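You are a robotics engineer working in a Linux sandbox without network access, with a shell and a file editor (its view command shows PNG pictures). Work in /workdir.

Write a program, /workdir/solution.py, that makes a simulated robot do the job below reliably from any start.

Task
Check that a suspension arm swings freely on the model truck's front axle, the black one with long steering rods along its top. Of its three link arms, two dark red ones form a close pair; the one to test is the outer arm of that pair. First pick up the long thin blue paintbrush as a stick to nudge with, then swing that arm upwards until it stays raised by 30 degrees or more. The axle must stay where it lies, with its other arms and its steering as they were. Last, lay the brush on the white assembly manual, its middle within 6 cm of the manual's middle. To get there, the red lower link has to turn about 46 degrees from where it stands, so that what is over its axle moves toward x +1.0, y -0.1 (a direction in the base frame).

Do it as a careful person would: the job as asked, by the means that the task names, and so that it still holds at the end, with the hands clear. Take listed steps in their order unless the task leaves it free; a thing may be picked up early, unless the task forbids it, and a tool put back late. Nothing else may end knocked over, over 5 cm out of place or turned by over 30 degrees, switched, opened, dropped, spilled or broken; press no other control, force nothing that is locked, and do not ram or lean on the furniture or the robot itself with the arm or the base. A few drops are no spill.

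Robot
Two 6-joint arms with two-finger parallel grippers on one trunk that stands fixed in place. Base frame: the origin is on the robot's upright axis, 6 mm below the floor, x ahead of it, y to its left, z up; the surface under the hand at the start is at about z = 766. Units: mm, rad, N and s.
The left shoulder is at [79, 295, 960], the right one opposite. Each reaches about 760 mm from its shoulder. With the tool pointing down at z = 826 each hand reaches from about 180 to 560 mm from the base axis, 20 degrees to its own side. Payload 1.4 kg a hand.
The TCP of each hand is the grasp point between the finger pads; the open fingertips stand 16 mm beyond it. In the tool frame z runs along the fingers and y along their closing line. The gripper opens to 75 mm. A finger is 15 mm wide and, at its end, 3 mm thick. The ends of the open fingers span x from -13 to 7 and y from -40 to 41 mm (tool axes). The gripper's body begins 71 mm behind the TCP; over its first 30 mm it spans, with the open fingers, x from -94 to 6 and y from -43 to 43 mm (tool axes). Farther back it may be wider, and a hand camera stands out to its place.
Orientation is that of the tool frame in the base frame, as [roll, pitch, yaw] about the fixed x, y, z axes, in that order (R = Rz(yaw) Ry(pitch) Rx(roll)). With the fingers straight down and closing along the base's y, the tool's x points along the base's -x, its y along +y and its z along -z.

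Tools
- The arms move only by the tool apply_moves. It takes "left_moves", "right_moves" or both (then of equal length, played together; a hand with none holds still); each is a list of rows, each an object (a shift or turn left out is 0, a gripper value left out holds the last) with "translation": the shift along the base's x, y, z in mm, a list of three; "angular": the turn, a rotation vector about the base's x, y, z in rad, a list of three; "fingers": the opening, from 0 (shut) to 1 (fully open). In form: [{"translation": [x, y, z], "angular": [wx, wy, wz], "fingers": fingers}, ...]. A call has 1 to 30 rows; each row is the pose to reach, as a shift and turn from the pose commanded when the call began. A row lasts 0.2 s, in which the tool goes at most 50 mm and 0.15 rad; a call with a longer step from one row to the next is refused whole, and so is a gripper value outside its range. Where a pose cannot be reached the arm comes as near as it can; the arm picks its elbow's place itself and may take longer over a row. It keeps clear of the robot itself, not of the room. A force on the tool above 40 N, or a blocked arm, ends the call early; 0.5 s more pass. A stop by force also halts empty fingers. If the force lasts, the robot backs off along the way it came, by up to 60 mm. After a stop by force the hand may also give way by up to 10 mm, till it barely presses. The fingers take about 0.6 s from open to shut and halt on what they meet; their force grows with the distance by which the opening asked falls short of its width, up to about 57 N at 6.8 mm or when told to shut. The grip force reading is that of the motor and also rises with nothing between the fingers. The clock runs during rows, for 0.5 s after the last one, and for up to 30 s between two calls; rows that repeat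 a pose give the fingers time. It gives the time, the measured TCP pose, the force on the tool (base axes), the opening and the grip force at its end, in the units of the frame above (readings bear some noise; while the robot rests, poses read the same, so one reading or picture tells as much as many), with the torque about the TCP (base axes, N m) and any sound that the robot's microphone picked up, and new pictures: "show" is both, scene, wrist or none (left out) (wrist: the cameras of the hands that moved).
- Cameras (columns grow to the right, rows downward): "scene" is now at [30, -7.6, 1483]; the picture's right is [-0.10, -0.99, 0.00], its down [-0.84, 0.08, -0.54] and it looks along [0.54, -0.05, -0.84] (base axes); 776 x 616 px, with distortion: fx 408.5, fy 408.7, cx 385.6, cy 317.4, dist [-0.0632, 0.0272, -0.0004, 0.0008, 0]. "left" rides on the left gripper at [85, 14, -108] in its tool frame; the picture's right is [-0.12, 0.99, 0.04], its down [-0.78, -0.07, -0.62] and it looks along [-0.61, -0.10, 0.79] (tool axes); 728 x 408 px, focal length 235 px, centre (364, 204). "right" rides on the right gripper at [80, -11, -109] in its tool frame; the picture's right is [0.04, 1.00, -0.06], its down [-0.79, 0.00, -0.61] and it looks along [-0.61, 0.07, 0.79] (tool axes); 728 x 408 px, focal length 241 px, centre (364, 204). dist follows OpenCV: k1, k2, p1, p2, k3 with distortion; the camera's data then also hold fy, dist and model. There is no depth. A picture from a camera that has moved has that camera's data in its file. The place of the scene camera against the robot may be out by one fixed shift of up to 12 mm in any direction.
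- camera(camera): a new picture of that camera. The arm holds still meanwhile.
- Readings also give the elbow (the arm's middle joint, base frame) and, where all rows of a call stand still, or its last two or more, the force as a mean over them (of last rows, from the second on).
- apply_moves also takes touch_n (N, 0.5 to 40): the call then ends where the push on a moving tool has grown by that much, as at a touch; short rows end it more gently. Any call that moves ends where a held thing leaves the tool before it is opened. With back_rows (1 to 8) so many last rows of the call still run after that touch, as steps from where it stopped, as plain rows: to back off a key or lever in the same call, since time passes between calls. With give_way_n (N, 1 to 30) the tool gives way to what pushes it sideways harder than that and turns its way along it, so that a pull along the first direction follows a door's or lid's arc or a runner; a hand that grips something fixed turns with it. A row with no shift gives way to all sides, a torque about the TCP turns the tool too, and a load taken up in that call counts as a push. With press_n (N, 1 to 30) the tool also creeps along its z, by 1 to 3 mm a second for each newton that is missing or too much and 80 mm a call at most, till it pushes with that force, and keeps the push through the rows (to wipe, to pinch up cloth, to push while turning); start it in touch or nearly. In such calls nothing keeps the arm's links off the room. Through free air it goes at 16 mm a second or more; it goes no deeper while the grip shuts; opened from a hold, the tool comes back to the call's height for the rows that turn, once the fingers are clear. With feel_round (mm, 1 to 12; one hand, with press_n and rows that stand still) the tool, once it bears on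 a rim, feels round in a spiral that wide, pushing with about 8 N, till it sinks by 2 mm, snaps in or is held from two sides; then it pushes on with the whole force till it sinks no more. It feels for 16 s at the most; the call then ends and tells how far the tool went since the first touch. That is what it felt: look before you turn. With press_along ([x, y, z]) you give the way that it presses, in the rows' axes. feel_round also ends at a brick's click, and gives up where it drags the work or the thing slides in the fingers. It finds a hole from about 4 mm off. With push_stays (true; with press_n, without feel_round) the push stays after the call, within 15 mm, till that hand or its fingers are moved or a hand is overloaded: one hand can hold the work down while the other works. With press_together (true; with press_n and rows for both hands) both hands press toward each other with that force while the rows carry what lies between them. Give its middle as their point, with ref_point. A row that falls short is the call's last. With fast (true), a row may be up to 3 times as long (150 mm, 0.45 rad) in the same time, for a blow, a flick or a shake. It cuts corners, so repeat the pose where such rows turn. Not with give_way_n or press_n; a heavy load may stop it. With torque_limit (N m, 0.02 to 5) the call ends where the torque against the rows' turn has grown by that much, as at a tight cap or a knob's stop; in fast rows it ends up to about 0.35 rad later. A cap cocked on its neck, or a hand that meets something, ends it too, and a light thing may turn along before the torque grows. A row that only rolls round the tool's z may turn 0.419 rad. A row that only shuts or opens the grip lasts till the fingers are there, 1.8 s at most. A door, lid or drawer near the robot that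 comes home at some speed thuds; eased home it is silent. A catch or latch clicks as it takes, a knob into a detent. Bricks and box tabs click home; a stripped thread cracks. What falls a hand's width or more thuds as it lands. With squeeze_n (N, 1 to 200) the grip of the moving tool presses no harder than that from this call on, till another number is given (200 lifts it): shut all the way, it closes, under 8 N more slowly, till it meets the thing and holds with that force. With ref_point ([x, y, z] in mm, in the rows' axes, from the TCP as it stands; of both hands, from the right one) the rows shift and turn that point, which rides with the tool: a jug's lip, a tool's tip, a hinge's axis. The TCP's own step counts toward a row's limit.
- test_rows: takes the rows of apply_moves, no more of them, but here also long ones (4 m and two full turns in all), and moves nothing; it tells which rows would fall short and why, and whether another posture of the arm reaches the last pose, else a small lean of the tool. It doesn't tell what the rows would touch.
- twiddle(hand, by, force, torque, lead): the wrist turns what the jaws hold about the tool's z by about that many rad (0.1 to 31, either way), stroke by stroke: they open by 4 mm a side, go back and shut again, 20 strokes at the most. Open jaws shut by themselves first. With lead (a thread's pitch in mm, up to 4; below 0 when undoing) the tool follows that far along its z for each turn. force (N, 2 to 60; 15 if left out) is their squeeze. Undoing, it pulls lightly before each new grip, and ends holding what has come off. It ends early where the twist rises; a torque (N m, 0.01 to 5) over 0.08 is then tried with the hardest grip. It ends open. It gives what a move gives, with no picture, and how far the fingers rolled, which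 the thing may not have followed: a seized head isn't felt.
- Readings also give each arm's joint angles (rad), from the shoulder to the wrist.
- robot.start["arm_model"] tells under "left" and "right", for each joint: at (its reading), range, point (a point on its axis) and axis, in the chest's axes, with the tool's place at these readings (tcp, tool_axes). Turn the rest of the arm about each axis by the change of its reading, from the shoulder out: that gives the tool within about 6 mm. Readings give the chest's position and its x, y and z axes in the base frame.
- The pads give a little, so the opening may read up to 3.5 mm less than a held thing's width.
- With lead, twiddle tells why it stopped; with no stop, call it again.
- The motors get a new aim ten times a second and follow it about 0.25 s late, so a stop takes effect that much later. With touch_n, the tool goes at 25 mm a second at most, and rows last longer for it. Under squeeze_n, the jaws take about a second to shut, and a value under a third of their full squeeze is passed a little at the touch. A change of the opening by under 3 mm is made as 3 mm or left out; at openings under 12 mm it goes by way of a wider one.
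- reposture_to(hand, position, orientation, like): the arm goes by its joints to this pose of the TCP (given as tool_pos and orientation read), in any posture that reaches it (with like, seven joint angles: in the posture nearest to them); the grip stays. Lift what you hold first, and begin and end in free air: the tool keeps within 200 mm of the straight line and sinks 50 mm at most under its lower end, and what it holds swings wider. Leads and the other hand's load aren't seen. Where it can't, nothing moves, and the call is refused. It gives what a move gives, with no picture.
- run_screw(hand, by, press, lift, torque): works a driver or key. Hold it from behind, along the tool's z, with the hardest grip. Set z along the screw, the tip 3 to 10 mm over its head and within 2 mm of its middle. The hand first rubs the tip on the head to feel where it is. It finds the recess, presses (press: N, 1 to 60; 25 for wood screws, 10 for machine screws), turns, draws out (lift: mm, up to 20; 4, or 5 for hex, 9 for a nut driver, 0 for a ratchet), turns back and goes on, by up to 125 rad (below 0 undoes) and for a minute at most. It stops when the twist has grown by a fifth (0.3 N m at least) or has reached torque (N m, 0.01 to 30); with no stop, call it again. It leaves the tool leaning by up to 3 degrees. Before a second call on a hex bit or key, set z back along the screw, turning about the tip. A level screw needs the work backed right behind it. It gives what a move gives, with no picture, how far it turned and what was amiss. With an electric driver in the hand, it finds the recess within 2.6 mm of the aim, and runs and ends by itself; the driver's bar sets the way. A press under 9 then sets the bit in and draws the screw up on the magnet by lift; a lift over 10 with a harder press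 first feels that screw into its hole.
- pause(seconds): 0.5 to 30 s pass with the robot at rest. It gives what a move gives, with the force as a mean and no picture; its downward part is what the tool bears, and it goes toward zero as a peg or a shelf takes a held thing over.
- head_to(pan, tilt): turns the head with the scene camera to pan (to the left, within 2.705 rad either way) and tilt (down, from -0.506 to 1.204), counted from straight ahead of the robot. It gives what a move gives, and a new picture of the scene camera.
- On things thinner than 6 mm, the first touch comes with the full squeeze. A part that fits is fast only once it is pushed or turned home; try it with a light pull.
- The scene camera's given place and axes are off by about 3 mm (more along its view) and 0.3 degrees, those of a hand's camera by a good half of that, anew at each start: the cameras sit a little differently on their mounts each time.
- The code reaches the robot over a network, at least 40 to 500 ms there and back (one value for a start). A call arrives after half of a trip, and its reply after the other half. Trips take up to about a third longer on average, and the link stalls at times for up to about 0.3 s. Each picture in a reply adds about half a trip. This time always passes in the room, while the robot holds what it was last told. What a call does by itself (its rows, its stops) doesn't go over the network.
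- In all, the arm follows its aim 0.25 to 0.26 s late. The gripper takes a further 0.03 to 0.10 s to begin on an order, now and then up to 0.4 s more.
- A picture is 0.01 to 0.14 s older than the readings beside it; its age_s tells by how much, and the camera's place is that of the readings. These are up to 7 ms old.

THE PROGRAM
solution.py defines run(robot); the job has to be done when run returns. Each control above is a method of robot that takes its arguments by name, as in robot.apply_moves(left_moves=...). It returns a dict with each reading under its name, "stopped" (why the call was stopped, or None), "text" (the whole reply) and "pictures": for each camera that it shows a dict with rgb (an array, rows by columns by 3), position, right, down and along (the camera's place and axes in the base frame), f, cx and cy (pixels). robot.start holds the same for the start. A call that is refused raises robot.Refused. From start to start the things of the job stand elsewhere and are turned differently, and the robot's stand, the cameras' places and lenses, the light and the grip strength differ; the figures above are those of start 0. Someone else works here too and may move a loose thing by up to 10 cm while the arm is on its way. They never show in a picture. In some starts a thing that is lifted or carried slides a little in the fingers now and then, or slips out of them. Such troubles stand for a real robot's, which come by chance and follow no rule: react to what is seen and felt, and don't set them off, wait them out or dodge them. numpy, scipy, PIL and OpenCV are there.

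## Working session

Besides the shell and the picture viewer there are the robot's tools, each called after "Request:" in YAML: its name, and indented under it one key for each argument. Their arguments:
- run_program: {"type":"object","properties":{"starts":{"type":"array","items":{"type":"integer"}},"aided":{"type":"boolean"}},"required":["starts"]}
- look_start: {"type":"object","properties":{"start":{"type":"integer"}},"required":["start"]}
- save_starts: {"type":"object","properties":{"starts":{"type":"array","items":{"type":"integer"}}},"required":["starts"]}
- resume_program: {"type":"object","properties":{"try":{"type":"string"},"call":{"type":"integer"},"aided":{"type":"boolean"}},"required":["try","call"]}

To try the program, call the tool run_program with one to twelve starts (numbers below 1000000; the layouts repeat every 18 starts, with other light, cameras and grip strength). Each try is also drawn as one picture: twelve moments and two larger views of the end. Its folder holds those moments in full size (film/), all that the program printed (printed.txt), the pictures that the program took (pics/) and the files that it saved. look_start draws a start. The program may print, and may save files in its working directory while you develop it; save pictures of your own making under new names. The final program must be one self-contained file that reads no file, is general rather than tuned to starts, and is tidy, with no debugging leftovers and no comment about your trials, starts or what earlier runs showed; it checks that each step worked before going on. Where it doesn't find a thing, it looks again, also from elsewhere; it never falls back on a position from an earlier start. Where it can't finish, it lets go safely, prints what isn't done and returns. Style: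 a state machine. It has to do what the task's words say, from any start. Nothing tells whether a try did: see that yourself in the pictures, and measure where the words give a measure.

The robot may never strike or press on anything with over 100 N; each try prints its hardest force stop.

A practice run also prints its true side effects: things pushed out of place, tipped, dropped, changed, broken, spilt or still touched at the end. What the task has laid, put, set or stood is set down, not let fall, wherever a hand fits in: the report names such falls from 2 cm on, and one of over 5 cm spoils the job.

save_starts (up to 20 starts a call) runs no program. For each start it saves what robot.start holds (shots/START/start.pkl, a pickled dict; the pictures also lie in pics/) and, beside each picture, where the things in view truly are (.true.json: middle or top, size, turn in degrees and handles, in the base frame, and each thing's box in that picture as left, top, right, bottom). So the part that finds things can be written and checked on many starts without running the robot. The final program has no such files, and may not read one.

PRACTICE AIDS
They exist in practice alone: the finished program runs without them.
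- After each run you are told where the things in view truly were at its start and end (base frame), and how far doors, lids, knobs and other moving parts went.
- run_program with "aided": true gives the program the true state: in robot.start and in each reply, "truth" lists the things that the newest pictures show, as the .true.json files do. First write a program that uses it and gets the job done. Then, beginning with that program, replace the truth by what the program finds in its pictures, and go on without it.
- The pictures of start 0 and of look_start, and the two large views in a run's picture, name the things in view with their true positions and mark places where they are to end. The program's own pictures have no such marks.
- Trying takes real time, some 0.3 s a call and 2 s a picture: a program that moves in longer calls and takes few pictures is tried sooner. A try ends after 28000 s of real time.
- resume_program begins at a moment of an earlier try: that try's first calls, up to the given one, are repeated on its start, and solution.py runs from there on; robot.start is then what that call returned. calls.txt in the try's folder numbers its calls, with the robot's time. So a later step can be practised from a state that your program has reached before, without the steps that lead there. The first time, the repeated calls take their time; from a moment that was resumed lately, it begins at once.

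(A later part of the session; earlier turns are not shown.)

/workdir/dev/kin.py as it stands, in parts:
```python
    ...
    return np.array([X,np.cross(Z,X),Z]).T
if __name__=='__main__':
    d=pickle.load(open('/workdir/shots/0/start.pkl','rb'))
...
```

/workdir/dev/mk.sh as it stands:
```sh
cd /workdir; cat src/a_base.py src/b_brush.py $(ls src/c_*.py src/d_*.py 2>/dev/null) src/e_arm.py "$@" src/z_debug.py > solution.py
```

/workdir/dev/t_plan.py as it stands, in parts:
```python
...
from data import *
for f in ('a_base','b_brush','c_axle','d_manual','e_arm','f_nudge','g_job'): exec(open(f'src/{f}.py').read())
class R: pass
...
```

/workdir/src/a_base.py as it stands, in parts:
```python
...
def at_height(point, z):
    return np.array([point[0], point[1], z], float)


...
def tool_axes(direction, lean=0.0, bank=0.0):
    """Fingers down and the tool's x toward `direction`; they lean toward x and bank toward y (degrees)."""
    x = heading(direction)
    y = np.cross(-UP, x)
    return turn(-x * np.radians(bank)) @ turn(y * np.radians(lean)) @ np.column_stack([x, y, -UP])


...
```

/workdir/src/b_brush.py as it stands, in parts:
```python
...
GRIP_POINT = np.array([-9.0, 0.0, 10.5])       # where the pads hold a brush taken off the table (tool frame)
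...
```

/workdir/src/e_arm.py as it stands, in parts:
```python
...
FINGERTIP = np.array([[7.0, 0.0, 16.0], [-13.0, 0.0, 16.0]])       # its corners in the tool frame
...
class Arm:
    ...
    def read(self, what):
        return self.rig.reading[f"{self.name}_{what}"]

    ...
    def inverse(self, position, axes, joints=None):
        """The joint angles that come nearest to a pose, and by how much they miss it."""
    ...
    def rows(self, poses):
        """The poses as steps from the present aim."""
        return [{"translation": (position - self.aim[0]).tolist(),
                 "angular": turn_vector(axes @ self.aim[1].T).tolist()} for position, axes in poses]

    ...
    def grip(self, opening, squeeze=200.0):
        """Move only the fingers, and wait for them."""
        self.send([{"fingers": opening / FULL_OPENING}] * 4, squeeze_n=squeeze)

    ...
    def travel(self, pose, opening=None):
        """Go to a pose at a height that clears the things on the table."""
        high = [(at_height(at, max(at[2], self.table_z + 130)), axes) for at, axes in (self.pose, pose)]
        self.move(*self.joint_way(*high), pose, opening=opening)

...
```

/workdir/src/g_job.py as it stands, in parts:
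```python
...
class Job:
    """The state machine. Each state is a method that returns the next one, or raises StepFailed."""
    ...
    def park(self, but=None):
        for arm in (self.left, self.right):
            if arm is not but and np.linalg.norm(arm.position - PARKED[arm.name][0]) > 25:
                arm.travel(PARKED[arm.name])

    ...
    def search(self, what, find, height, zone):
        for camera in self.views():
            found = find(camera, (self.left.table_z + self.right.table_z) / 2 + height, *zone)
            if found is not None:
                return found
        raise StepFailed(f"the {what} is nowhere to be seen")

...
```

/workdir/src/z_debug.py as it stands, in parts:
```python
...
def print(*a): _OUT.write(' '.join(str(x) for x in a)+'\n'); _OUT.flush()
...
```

```bash
cd /workdir && cat > dev/exp5.py <<'E'
def run(robot):
    import pickle
    J=Job(robot); L=J.left; J.park(L); rng=np.random.default_rng(1); out=[]
    def jroom(p,R):
        q,miss=L.inverse(p,R); free=np.minimum(q-L.limits[:,0],L.limits[:,1]-q)
        return -1 if miss>1 else np.delete(free,2).min()
    def P(x,y,R,h): return at_height(np.array([x,y,0])-R@GRIP_POINT,764+h-(FINGERTIP@R[2]).min()),R
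    for y,d0,op in ((0,50,36),(-40,80,36),(20,105,36),(-60,130,36),(40,160,36),(140,200,36),(170,240,36),(0,95,24),(0,150,24)):
        L.grip(op)
        try: L.travel(P(300,y,tool_axes(d0),90))
        except StepFailed as e: print(e); continue
        n=0
        for _ in range(200):
            d=d0+rng.uniform(-18,18); lean=rng.uniform(-32,35); bank=rng.uniform(-32,32); h=rng.choice([-14,-14,-5,5,30,70])
            if rng.random()<0.6: bank=-abs(bank)*np.sign(np.sin(np.radians(d)))
            R=tool_axes(d,lean,bank)
            if min(jroom(*P(x,y,R,h)) for x in (180,240,320))<0.05: continue
            def ok(x):
                t=robot.test_rows(left_moves=L.rows([P(320,y,R,90),P(320,y,R,h),P(x,y,R,h)]))['text']
                return 'every row is in reach' in t,t
            lo,hi=168,264; last=''
            for _ in range(6):
                m=(lo+hi)/2; g,t=ok(m)
                if g: hi=m
                else: lo=m; last=t
            out.append((y,d,lean,bank,h,op,hi,P(hi,y,R,h),last)); n+=1
            if n>=26: break
    pickle.dump((out,L.mount.position),open('keep.pkl','wb'))
E
bash dev/mk.sh src/f_nudge.py src/g_job.py dev/exp5.py
```

```text
(no output)
```

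Request:
run_program:
  starts: [9]
  aided: true

```text
start 9: the program ran to its end; ended at 218 s after 1423 calls; force stops 0; side effects: none; picture: runs/013_start9/film.png
truly, at the start (base frame, mm): grease brush middle [351.0, -34.0, 773.0], turned -99.0 degrees; red lower link middle [492.0, 256.0, 776.0], turned to -0.8 degrees (shut 0.0, open 53.0); assembly manual middle [547.0, -231.0, 771.0], turned -4.0 degrees; link bracket middle [513.0, -8.0, 773.0], turned -102.0 degrees; red upper link middle [496.0, 231.0, 786.0], turned to -0.6 degrees (shut 0.0, open 55.0); front lower link middle [497.0, 194.0, 783.0], turned to -0.7 degrees (shut 0.0, open 45.0); drag link middle [563.0, 193.0, 817.0], turned to 0.4 degrees (shut 0.0, open -70.0); loop strap length middle [587.0, 7.0, 825.0], turned to -0.0 degrees (shut 0.0, open 75.0); tie rod middle [567.0, 212.0, 812.0], turned to -0.0 degrees (shut 0.0, open 33.0); loop strap length middle [588.0, 15.0, 825.0], turned to -0.0 degrees (shut 0.0, open 75.0); loop strap length middle [587.0, 21.0, 819.0], turned to -0.0 degrees (shut 0.0, open 75.0); loop strap length middle [585.0, 24.0, 811.0], turned to -0.0 degrees (shut 0.0, open 75.0); front axle middle [555.0, 213.0, 786.0], turned 90.0 degrees; loop strap length middle [584.0, 25.0, 800.0], turned to -0.1 degrees (shut 0.0, open 75.0); loop strap length middle [584.0, 24.0, 788.0], turned to -0.0 degrees (shut 0.0, open 75.0); servo lead middle [550.0, 81.0, 773.0]
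truly, at the end (base frame, mm): grease brush middle [351.0, -34.0, 773.0], turned -99.0 degrees; red lower link middle [492.0, 256.0, 776.0], turned to -0.8 degrees (shut 0.0, open 53.0); assembly manual middle [547.0, -231.0, 771.0], turned -4.0 degrees; link bracket middle [513.0, -8.0, 773.0], turned -102.0 degrees; servo lead middle [550.0, 81.0, 773.0]; front lower link middle [497.0, 194.0, 783.0], turned to -0.7 degrees (shut 0.0, open 45.0); loop strap length middle [587.0, 7.0, 825.0], turned to -0.0 degrees (shut 0.0, open 75.0); loop strap length middle [586.0, -3.0, 821.0], turned to -0.0 degrees (shut 0.0, open 75.0); loop strap middle [585.0, -15.0, 814.0], turned to -0.0 degrees (shut 0.0, open 75.0); left steering knuckle middle [560.0, 127.0, 789.0], turned to 0.0 degrees (shut 0.0, open 32.0); red upper link middle [496.0, 231.0, 786.0], turned to -0.6 degrees (shut 0.0, open 55.0); battery tray middle [599.0, 31.0, 791.0], turned -137.0 degrees; drag link middle [563.0, 193.0, 817.0], turned to 0.4 degrees (shut 0.0, open -70.0); hook strap length middle [613.0, -10.0, 800.0], turned to -0.0 degrees (shut 0.0, open 75.0); hook strap length middle [617.0, -13.0, 814.0], turned to -0.0 degrees (shut 0.0, open 75.0); hook strap length middle [612.0, -7.0, 788.0], turned to -0.0 degrees (shut 0.0, open 75.0)
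truly, parts that move: red lower link turns from 0 (shut) to 53 (open) degrees: -0.8 at the start, -0.8 to -0.8 on the way, -0.8 at the end; red upper link turns from 0 (shut) to 55 (open) degrees: -0.6 at the start, -0.6 to -0.6 on the way, -0.6 at the end; front lower link turns from 0 (shut) to 45 (open) degrees: -0.7 at the start, -0.7 to -0.7 on the way, -0.7 at the end; drag link turns from 0 (shut) to -70 (open) degrees: 0.4 at the start, 0.4 to 0.4 on the way, 0.4 at the end; loop strap length turns from 0 (shut) to 75 (open) degrees: -0 at the start, -0 to -0 on the way, -0 at the end; tie rod turns from 0 (shut) to 33 (open) degrees: -0 at the start, -0 to -0 on the way, -0 at the end; loop strap length turns from 0 (shut) to 75 (open) degrees: -0 at the start, -0 to -0 on the way, -0 at the end; loop strap length turns from 0 (shut) to 75 (open) degrees: -0 at the start, -0 to -0 on the way, -0 at the end
```

```bash
cd /workdir && cat > dev/t_keep.py <<'E'
import pickle,re
for f in ('a_base','b_brush'): exec(open(f'src/{f}.py').read())
np.set_printoptions(precision=1,suppress=True,linewidth=160)
out,cam=pickle.load(open('runs/013_start9/keep.pkl','rb')); print(len(out),cam)
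from collections import Counter
print(Counter(re.sub(r'[-\d.]+','',o[-1])[:70] for o in out))
D=[o for o in out if 'body' in o[-1] or not o[-1]]
def model(p,o):
    y,d,lean,bank,h,op,hi,(pos,R),_=o
    fy,by,bz,bx,cr,cm,top,by2,bz2,bx2,my,mz=p
    pts=[[x,s*(op/2+fy),16] for x in (7,-13) for s in (1,-1)]+[[x,s*by,bz] for x in (6,-20) for s in (1,-1)]+[[bx,s*by2,bz2] for s in (1,-1)]+[[x,s*(op/2+my),mz] for x in (7,bx2) for s in (1,-1)]
    w=pos+np.array(pts)@R.T; need=170-w[:,0]
    need=np.where(w[:,2]>top+20,-99,need)
    c=pos+R@cam; nc=170+cr-c[0] if c[2]<top+20+cm else -99
    return max(need.max(),nc),(int(need.argmax()) if need.max()>nc else 'c'),c
def res(p):
    r=[]
    for o in D:
        n=model(p,o)[0]+.75
        r.append(min(n,0) if o[6]==264 else max(n,0) if o[6]<170 else n)
    return np.array(r)
if __name__=='__main__':
    from scipy.optimize import differential_evolution
    b=[(0,10),(30,50),(-110,-60),(-100,-60),(-10,35),(-20,35),(845,875),(10,50),(-110,-60),(-60,-13),(0,35),(-70,0)]
    s=differential_evolution(lambda p:np.minimum(np.abs(res(p)),12).sum(),b,maxiter=60,popsize=8,seed=0,polish=False)
    print(s.x,s.fun/len(D)); r=res(s.x)
    print(Counter(model(s.x,o)[1] for o in D))
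    for o,e in zip(D,r):
        if abs(e)>6: print(np.array(o[:7]),round(e,1),model(s.x,o)[1:])
E
time python dev/t_keep.py
```

```text
234 [  78.9    6.3 -110.1]
Counter({"left hand would fall short: row  (row : the arm would meet the robot's": 212, 'left hand would fall short: row  (row : joint  at its end ( is at the ': 15, 'left hand would fall short: row ,  (row : joint  at its end ( is at th': 5, '': 2})
[   0.    31.5 -109.2  -88.6    9.3  -11.2  856.2   35.8  -63.8  -59.8   15.2  -47.3] 4.386525404955536
Counter({1: 48, 'c': 40, 11: 35, 9: 26, 0: 23, 10: 16, 3: 10, 5: 7, 7: 4, 13: 3, 8: 2})
[  0.   64.2  -3.7   5.7  70.   36.  195. ] -6.7 (3, array([231.9,  88.2, 955.3]))
[  0.   58.1  11.8  -4.4  70.   36.  196.5] -8.6 (3, array([243.2,  43.3, 975.4]))
[  0.   50.2  20.6 -13.1  70.   36.  195. ] 6.1 (8, array([250.3,   5.8, 979. ]))
[-40.   88.9  -2.3 -18.6  -5.   36.  183. ] 6.6 (3, array([228. ,  51.9, 873.6]))
[-40.   87.8 -13.5 -23.4 -14.   36.  178.5] 11.8 (1, array([227.1,  71.9, 844.6]))
[-40.   62.8 -24.1  -8.9  70.   36.  181.5] 8.3 (3, array([256.5,  67.1, 917.8]))
[-40.   93.8 -10.8 -30.6   5.   36.  180. ] 11.5 (1, array([230. ,  72.5, 860.8]))
[-40.   96.8  -1.3 -21.6   5.   36.  181.5] 9.9 (1, array([220. ,  55.9, 882.4]))
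[ 20.   96.6 -13.  -20.8  -5.   36.  184.5] 7.8 (1, array([211.8, 136.8, 856.5]))
[ 20.  106.6  -3.3 -24.2 -14.   36.  180. ] 13.5 (1, array([203.7, 126. , 858.5]))
[ 20.  109.1 -15.2 -25.6 -14.   36.  186. ] 8.6 (1, array([191.3, 145.2, 840. ]))
[ 20.  121.6  11.3 -14.2 -14.   36.  184.5] 10.4 (1, array([185.1,  93.9, 885.8]))
[ 20.  107.    6.4 -23.6  -5.   36.  180. ] 12.8 (1, array([213.6, 107.5, 880.8]))
[-60.  143.8 -18.1   3.9   5.   36.  264. ] -44.9 (11, array([166.5,  11.8, 866.7]))
[-60.  131.5   1.3 -18.8 -14.   36.  186. ] 9.5 (1, array([163.5,  33.9, 869.3]))
[-60.  125.8   1.8 -27.5  -5.   36.  180. ] 15.0 (1, array([181.5,  44.9, 870.4]))
[-60.  138.1   0.4 -18.4  -5.   36.  187.5] 7.7 (1, array([152.3,  31.1, 877.3]))
[-60.  141.6  -9.4 -12.1  70.   36.  187.5] 6.9 (1, array([121.6,  28.2, 942.8]))
[ 40.  160.5  21.  -31.9 -14.   36.  169.5] 22.2 (1, array([160.1, 129.9, 874.6]))
[ 40.  162.9  -7.1 -24.5  -5.   36.  255. ] 7.6 ('c', array([172.4, 118.8, 862.2]))
[ 40.  170.8  27.7 -30.6 -14.   36.  169.5] 20.0 (1, array([161. , 123.1, 879.7]))
[ 40.  146.   -2.8 -19.6  -5.   36.  187.5] 7.0 (1, array([135.1, 129.7, 872.2]))
[ 40.  172.6  15.7 -19.1  30.   36.  181.5] 8.2 (1, array([136.6,  98.1, 930.1]))
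[ 40.  161.6   8.4   9.   30.   36.  183. ] 9.0 (1, array([112.7,  48.3, 931.5]))
[ 40.  152.3 -16.7  17.4  70.   36.  198. ] -8.5 (1, array([ 83. ,  76.8, 931.4]))
[ 40.  153.3  16.2 -29.7  70.   36.  184.5] 8.6 (1, array([172.8, 129.9, 958.3]))
[ 40.  153.5  17.5  -8.4  70.   36.  186. ] 7.9 (1, array([155.4,  85.3, 979.4]))
[ 40.  167.4 -19.6 -20.9  30.   36.  198. ] 9.3 (11, array([ 85.5, 102. , 880.2]))
[ 40.  161.6   9.8   5.2   5.   36.  181.5] 10.7 (1, array([117. ,  55.3, 909. ]))
[ 40.  151.8  12.6 -27.3  30.   36.  186. ] 7.5 (1, array([165.8, 128.4, 918.3]))
[ 40.  156.4  -1.8 -27.2   5.   36.  183. ] 9.8 (1, array([122.6, 131.1, 876.2]))
[140.  212.9 -11.4   9.8  30.   36.  199.5] 6.8 (10, array([113. ,  71.1, 902.9]))
[140.  216.5  21.8  -2.4  30.   36.  187.5] 7.6 (0, array([150.6, 128.1, 944.9]))
[140.  199.    7.5  24.8   5.   36.  180. ] 12.2 (0, array([128.5,  70.1, 896. ]))
[140.  215.6  31.8   0.9   5.   36.  181.5] 13.1 (0, array([170. , 136.7, 924.7]))
[140.  182.2   2.3  14.5   5.   36.  180. ] 7.7 (0, array([ 97.9, 112. , 896.1]))
[140.  213.9  18.7  27.   30.   36.  186. ] 7.8 (0, array([181.8,  66.1, 929.5]))
[140.  212.8  25.8  -8.3 -14.   36.  180. ] 14.7 (0, array([142.6, 148.6, 901. ]))
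[140.  187.4 -18.6   9.5  30.   36.  198. ] 9.2 (10, array([ 78.3, 116.4, 890.4]))
[140.  188.9  -7.4  31.    5.   36.  186. ] 7.8 (10, array([ 92.4,  74.3, 871.6]))
[140.  199.   14.1 -10.3  30.   36.  184.5] 7.9 (0, array([121.5, 151.2, 935.2]))
[140.  194.    6.8  31.9  70.   36.  183. ] 7.9 (0, array([127.5,  60.8, 952.9]))
[140.  204.6  13.8  18.4 -14.   36.  177. ] 16.4 (0, array([141.1,  82.2, 889. ]))
[140.  201.6  12.1 -24.6   5.   36.  187.5] 6.8 (10, array([108.1, 175.9, 896. ]))
[170.  236.2  18.5   9.1  70.   36.  187.5] 7.5 (0, array([175.8, 123.6, 981.9]))
[170.  233.5  25.8   6.    5.   36.  184.5] 10.5 (0, array([175.8, 143.2, 922.4]))
[170.  222.4  10.8  17.2   5.   36.  184.5] 10.7 (0, array([160.2, 102.1, 905.7]))
[170.  240.4  -7.2  23.7  30.   36.  189. ] 6.2 (0, array([171.3,  62.3, 902.8]))
[170.  258.   31.9  10.7  70.   36.  184.5] 6.3 (0, array([203.2, 154.8, 988.1]))
[170.  232.3  32.   10.   30.   36.  187.5] 6.9 (0, array([196.5, 149.4, 948.4]))
[170.  249.9  20.8  21.   -5.   36.  178.5] 13.7 (0, array([207.8, 117.3, 901.8]))
[170.  223.7  31.7 -18.7   5.   36.  189. ] 6.3 (0, array([143.7, 201. , 914.4]))
[170.  231.1   5.3  17.2 -14.   36.  184.5] 10.9 (0, array([161.3,  90.6, 880. ]))
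[170.  256.6   4.3  29.9   5.   36.  180. ] 11.8 (0, array([218.2,  80.2, 887.2]))
[170.  244.6  35.    6.5   5.   36.  184.5] 8.9 (0, array([192.7, 162.8, 924.8]))
[170.  222.6 -11.7  16.1  -5.   36.  234. ] -31.5 (10, array([167.2,  79.2, 865.4]))
[  0.   97.1 -10.7 -30.9  30.   24.  180. ] 7.1 (1, array([224. , 115.1, 885.7]))
[  0.   90.3  23.4  29.   -5.   24.  244.5] 9.8 (5, array([179.3,  32.4, 895.2]))
[  0.   98.7 -24.8 -21.6  70.   24.  181.5] 6.4 (1, array([194. , 133.8, 910.1]))
[  0.  105.4   8.5 -18.6 -14.   24.  177. ] 10.1 (1, array([205.2,  79.3, 879.1]))
[  0.   82.3 -27.6  11.6  -5.   24.  223.5] 7.3 (9, array([234.4, 133.5, 837.2]))
[  0.  105.5 -30.6 -29.5 -14.   24.  183. ] 6.9 (1, array([179.7, 141.3, 809.6]))
[  0.   98.8  26.7  25.5   5.   24.  225. ] 16.0 (5, array([164.4,  15.2, 910.7]))
[  0.  104.1 -18.4 -26.1 -14.   24.  178.5] 10.4 (1, array([191.5, 128.6, 834.2]))
[  0.   88.6 -16.7 -19.2 -14.   24.  177. ] 8.0 (1, array([215.6, 118. , 842.4]))
[  0.  160.3   4.3   8.9   5.   24.  187.5] 6.3 (11, array([109. ,  13.9, 901.1]))
[  0.  155.2  12.7 -22.7   5.   24.  177. ] 14.0 (1, array([147.8,  78.1, 898.7]))
[  0.  149.6  15.1 -23.5  30.   24.  183. ] 8.1 (1, array([167.9,  80.1, 925. ]))
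[  0.  163.5  19.1  -2.2  30.   24.  183. ] 7.4 (1, array([144.6,  23.8, 942.9]))
[  0.  164.1  -2.1  -4.7  30.   24.  186. ] 8.3 (11, array([101.5,  40.5, 916.5]))
[  0.  160.3  12.1   1.2  30.   24.  181.5] 9.1 (1, array([125.6,  23.6, 936.7]))
[  0.  132.1  12.2 -21.4 -14.   24.  175.5] 15.4 (1, array([176.3,  82.2, 880.6]))
real	0m16.478s
user	0m16.630s
sys	0m0.028s
```

```bash
cd /workdir && cat > dev/t_keep.py <<'E'
import pickle,re
for f in ('a_base','b_brush'): exec(open(f'src/{f}.py').read())
np.set_printoptions(precision=1,suppress=True,linewidth=160)
out,cam=pickle.load(open('runs/013_start9/keep.pkl','rb')); print(len(out),cam)
from collections import Counter
D=[o for o in out if 'body' in o[-1] or not o[-1]]
POS=np.array([o[7][0] for o in D]); RR=np.array([o[7][1] for o in D]); OP=np.array([o[5] for o in D]); HI=np.array([o[6] for o in D])
def model(p):
    top,fx,fr, ax,ay,az,ar, bx,by,bz,br, cx,cy,cz,cr=p
    n=len(D); S=[]
    for s in (1,-1):
        S+= [(np.c_[np.full(n,fx),s*OP/2,np.full(n,12.)],fr),(np.tile([ax,s*ay,az],(n,1)),ar),(np.tile([bx,s*by,bz],(n,1)),br)]
    S.append((np.tile(cam+[cx,cy,cz],(n,1)),cr))
    G=[]
    for pts,r in S:
        w=POS+np.einsum('nij,nj->ni',RR,pts); dx,dz=w[:,0]-150,w[:,2]-top
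        G.append(np.where((dx>0)&(dz>0),np.hypot(dx,dz),np.maximum(dx,dz))-r)
    return np.array(G)
def res(p):
    g=model(p).min(0)-.75
    return np.where(HI==264,np.maximum(g,0),np.where(HI<170,np.minimum(g,0),g))
if __name__=='__main__':
    from scipy.optimize import differential_evolution
    b=[(835,870),(-10,5),(0,25), (-30,10),(0,45),(-110,-50),(10,60), (-100,-50),(0,45),(-110,-60),(10,60), (-15,15),(-8,8),(-15,15),(10,50)]
    s=differential_evolution(lambda p:np.minimum(np.abs(res(p)),12).sum(),b,maxiter=300,popsize=12,seed=0,polish=False)
    print(s.x,s.fun/len(D)); r=res(s.x); w=model(s.x).argmin(0)
    print(Counter(w))
    for o,e,k in zip(D,r,w):
        if abs(e)>4: print(np.array(o[:7]),round(e,1),k)
E
time python dev/t_keep.py
```

```text
234 [  78.9    6.3 -110.1]
[856.1   3.4  15.5  -0.2  35.9 -51.   19.4 -78.7   9.3 -68.7  47.8  11.3  -1.4 -14.8  23.1] 2.29090740575483
Counter({np.int64(4): 53, np.int64(6): 43, np.int64(3): 42, np.int64(5): 36, np.int64(0): 21, np.int64(1): 17, np.int64(2): 2})
[  0.   47.2  23.5  -5.8  70.   36.  207. ] -20.2 2
[  0.   33.4   3.4  -2.6  -5.   36.  258. ] -5.8 5
[  0.   64.2  -3.7   5.7  70.   36.  195. ] 18.0 5
[  0.   61.7 -21.   -8.   30.   36.  193.5] 8.1 5
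[  0.   61.2  -9.1  -2.8  70.   36.  187.5] 11.2 3
[  0.   34.8   0.7 -18.4  30.   36.  217.5] -21.0 5
[  0.   50.2  20.6 -13.1  70.   36.  195. ] -18.0 2
[  0.   62.5 -23.7 -14.9  30.   36.  186. ] 7.9 3
[-40.   87.8 -13.5 -23.4 -14.   36.  178.5] -5.5 3
[-40.   93.8 -10.8 -30.6   5.   36.  180. ] -4.4 3
[ 20.  106.6  -3.3 -24.2 -14.   36.  180. ] -6.3 3
[ 20.  122.3 -18.8  -1.5  70.   36.  193.5] 5.9 3
[ 20.  107.    6.4 -23.6  -5.   36.  180. ] -5.7 3
[-60.  121.5 -30.7 -13.5  70.   36.  192. ] 4.2 3
[-60.  125.8   1.8 -27.5  -5.   36.  180. ] -6.9 3
[ 40.  160.5  21.  -31.9 -14.   36.  169.5] -12.7 3
[ 40.  170.8  27.7 -30.6 -14.   36.  169.5] -10.4 3
[ 40.  157.5 -13.3   9.7  70.   36.  192. ] 8.4 3
[ 40.  152.3 -16.7  17.4  70.   36.  198. ] 10.3 4
[140.  215.6  31.8   0.9   5.   36.  181.5] -4.4 0
[140.  183.4 -23.   19.6  70.   36.  187.5] 7.8 4
[140.  212.8  25.8  -8.3 -14.   36.  180. ] -6.1 0
[140.  193.  -29.4  17.2  70.   36.  187.5] 7.1 0
[140.  204.6  13.8  18.4 -14.   36.  177. ] -7.4 0
[170.  249.9  20.8  21.   -5.   36.  178.5] -6.7 0
[170.  231.1 -16.8  31.1  -5.   36.  225. ] 4.3 6
[170.  256.6   4.3  29.9   5.   36.  180. ] -4.6 0
[  0.   90.3  23.4  29.   -5.   24.  244.5] 14.0 4
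[  0.  106.   11.8  -7.   30.   24.  187.5] -4.8 4
[  0.   92.3 -18.3 -12.6 -14.   24.  187.5] -6.6 4
[  0.  100.6 -29.3  -1.2  -5.   24.  207. ] -4.4 4
[  0.  104.  -23.2  -8.2   5.   24.  201. ] -4.1 4
[  0.  105.4   8.5 -18.6 -14.   24.  177. ] -6.7 4
[  0.   97.9   4.3  -5.1 -14.   24.  193.5] -7.2 4
[  0.   91.8   2.8  -7.9 -14.   24.  190.5] -6.9 4
[  0.  105.5 -28.5  -7.6  -5.   24.  204. ] -4.1 4
[  0.   82.3 -27.6  11.6  -5.   24.  223.5] -5.7 5
[  0.  105.5 -30.6 -29.5 -14.   24.  183. ] -4.7 4
[  0.   97.8  11.7  -5.7   5.   24.  192. ] -6.9 4
[  0.  104.1 -18.4 -26.1 -14.   24.  178.5] -6.0 4
[  0.   88.6 -16.7 -19.2 -14.   24.  177. ] -7.8 4
[  0.  155.2  12.7 -22.7   5.   24.  177. ] -4.9 3
[  0.  150.8  -8.   -0.3  70.   24.  187.5] 4.9 3
[  0.  132.1  12.2 -21.4 -14.   24.  175.5] -7.0 3
real	0m4.320s
user	0m4.490s
sys	0m0.024s
```

```bash
cd /workdir && python - <<'E'
s=open('dev/t_keep.py').read()
s=s.replace("top,fx,fr, ax,ay,az,ar, bx,by,bz,br, cx,cy,cz,cr=p","top,fx,fz,fr, gx,gy,gz,gr, ax,ay,az,ar, bx,by,bz,br, cx,cy,cz,cr=p")
s=s.replace("np.full(n,12.)],fr),","np.full(n,fz)],fr),(np.c_[np.full(n,gx),s*(OP/2+gy),np.full(n,gz)],gr),")
s=s.replace("(835,870),(-10,5),(0,25), (-30,10),(0,45),(-110,-50),(10,60), (-100,-50),(0,45),(-110,-60),(10,60),","(835,870),(-10,5),(0,16),(0,25), (-30,10),(0,25),(-70,-10),(5,40), (-30,10),(0,45),(-110,-50),(5,60), (-100,-50),(0,45),(-110,-60),(5,60),")
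s=s.replace("maxiter=300,popsize=12,seed=0","maxiter=1500,popsize=20,seed=1,tol=1e-4").replace("np.abs(res(p)),12)","np.abs(res(p)),25)")
open('dev/t_keep.py','w').write(s)
E
time python dev/t_keep.py
```

```text
234 [  78.9    6.3 -110.1]
[ 857.7    0.4    0.    19.8    0.8   19.   -53.9   19.   -30.    12.8 -109.7   33.4  -88.3   37.2  -60.1   19.    15.     2.2  -15.    22.4] 1.6031295504961902
Counter({np.int64(4): 51, np.int64(8): 45, np.int64(5): 41, np.int64(7): 31, np.int64(0): 22, np.int64(1): 16, np.int64(6): 7, np.int64(3): 1})
[  0.   38.9 -26.5  22.7  30.   36.  225. ] 4.2 7
[  0.   64.2  -3.7   5.7  70.   36.  195. ] 11.8 4
[  0.   61.7 -21.   -8.   30.   36.  193.5] 14.0 4
[  0.   58.1  11.8  -4.4  70.   36.  196.5] 15.2 4
[  0.   61.2  -9.1  -2.8  70.   36.  187.5] 6.9 4
[  0.   62.5 -23.7 -14.9  30.   36.  186. ] 7.3 4
[-40.   95.9 -18.5  31.2 -14.   36.  255. ] -4.2 6
[-40.   87.8 -13.5 -23.4 -14.   36.  178.5] -4.9 4
[-40.   63.2  22.1  18.4   5.   36.  262.5] 6.1 7
[ 20.  106.6  -3.3 -24.2 -14.   36.  180. ] -5.2 4
[ 20.  107.    6.4 -23.6  -5.   36.  180. ] -4.3 4
[-60.  125.8   1.8 -27.5  -5.   36.  180. ] -4.8 4
[ 40.  160.5  21.  -31.9 -14.   36.  169.5] -8.6 4
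[ 40.  162.9  -7.1 -24.5  -5.   36.  255. ] -5.5 8
[ 40.  170.8  27.7 -30.6 -14.   36.  169.5] -5.8 4
[ 40.  150.8 -12.3 -29.3   5.   36.  247.5] -4.6 8
[ 40.  152.3 -16.7  17.4  70.   36.  198. ] 7.8 4
[ 40.  153.3  16.2 -29.7  70.   36.  184.5] 4.4 4
[ 40.  151.8  12.6 -27.3  30.   36.  186. ] 4.5 4
[140.  213.9  18.7  27.   30.   36.  186. ] 5.2 0
[140.  212.8  25.8  -8.3 -14.   36.  180. ] -4.5 0
[140.  204.6  13.8  18.4 -14.   36.  177. ] -5.1 0
[170.  249.9  20.8  21.   -5.   36.  178.5] -5.1 0
[  0.   91.8   2.8  -7.9 -14.   24.  190.5] -4.3 7
[  0.   82.3 -27.6  11.6  -5.   24.  223.5] -6.7 7
[  0.  132.1  12.2 -21.4 -14.   24.  175.5] -4.7 4
real	1m58.961s
user	1m59.133s
sys	0m0.016s
```

```bash
cd /workdir && python - <<'E'
import pickle,glob,re
for d in sorted(glob.glob('runs/0*/log.pkl')):
    if '013' in d or '010' in d: continue
    LL=pickle.load(open(d,'rb'))
    n=[(i,re.findall(r'.*reach.*',r['text'])[0][50:170]) for i,(c,a,r) in enumerate(LL) if c=='apply_moves' and 'reach' in r.get('text','')]
    print(d,len(LL),n[:3])
    if n: print([k for k in LL[n[0][0]][2] if 'reach' in k])
E
```

```text
Traceback (most recent call last):
  File "<stdin>", line 5, in <module>
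ValueError: not enough values to unpack (expected 3, got 2)
```

```bash
cd /workdir && python - <<'E'
import pickle,glob,re
for d in sorted(glob.glob('runs/0*/log.pkl')):
    if not re.search('00[89]_|01[12]_',d): continue
    LL=pickle.load(open(d,'rb'))
    n=[(i,re.findall(r'.*reach.*',r['text'])[0][50:170]) for i,(c,a,r) in enumerate(LL) if c=='apply_moves' and 'reach' in r.get('text','')]
    print(d,len(LL),n[:3])
    if n: print([k for k in LL[n[0][0]][2] if 'reach' in k])
E
```

```text
runs/008_start16/log.pkl 19 []
runs/008_start2/log.pkl 17 [(14, "rm can: row 14 (row 14: the arm would meet the robot's body; short by 6.0 mm and 0.052 rad)"), (15, "rm can: row 5 (row 5: the arm would meet the robot's body; short by 9.0 mm and 0.052 rad)")]
['left hand out of reach, approached as far as the arm can']
runs/008_start8/log.pkl 31 []
runs/009_start14/log.pkl 26 [(8, "rm can: row 1 (row 1: the arm would meet the robot's body; short by 19.0 mm and 0.105 rad)"), (10, "rm can: row 2 (row 2: the arm would meet the robot's body; short by 21.0 mm and 0.105 rad)"), (12, "rm can: row 1 (row 1: the arm would meet the robot's body; short by 3.0 mm and 0.017 rad)")]
['left hand out of reach, approached as far as the arm can']
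runs/009_start8/log.pkl 51 []
runs/009_start9/log.pkl 55 []
runs/011_start10/log.pkl 200 []
runs/011_start14/log.pkl 59 []
runs/011_start16/log.pkl 70 []
runs/011_start9/log.pkl 72 []
runs/012_start13/log.pkl 152 []
runs/012_start14/log.pkl 152 []
runs/012_start2/log.pkl 144 []
runs/012_start7/log.pkl 49 [(4, "rm can: row 21 (row 21: the arm would meet the robot's body; short by 21.0 mm and 0.0 rad)"), (12, "arm can: row 28 (row 28: the arm would meet the robot's body; short by 25.0 mm and 0.0 rad)"), (16, "arm can: row 2 (row 2: the arm would meet the robot's body; short by 6.0 mm and 0.0 rad)")]
['left hand out of reach, approached as far as the arm can']
```

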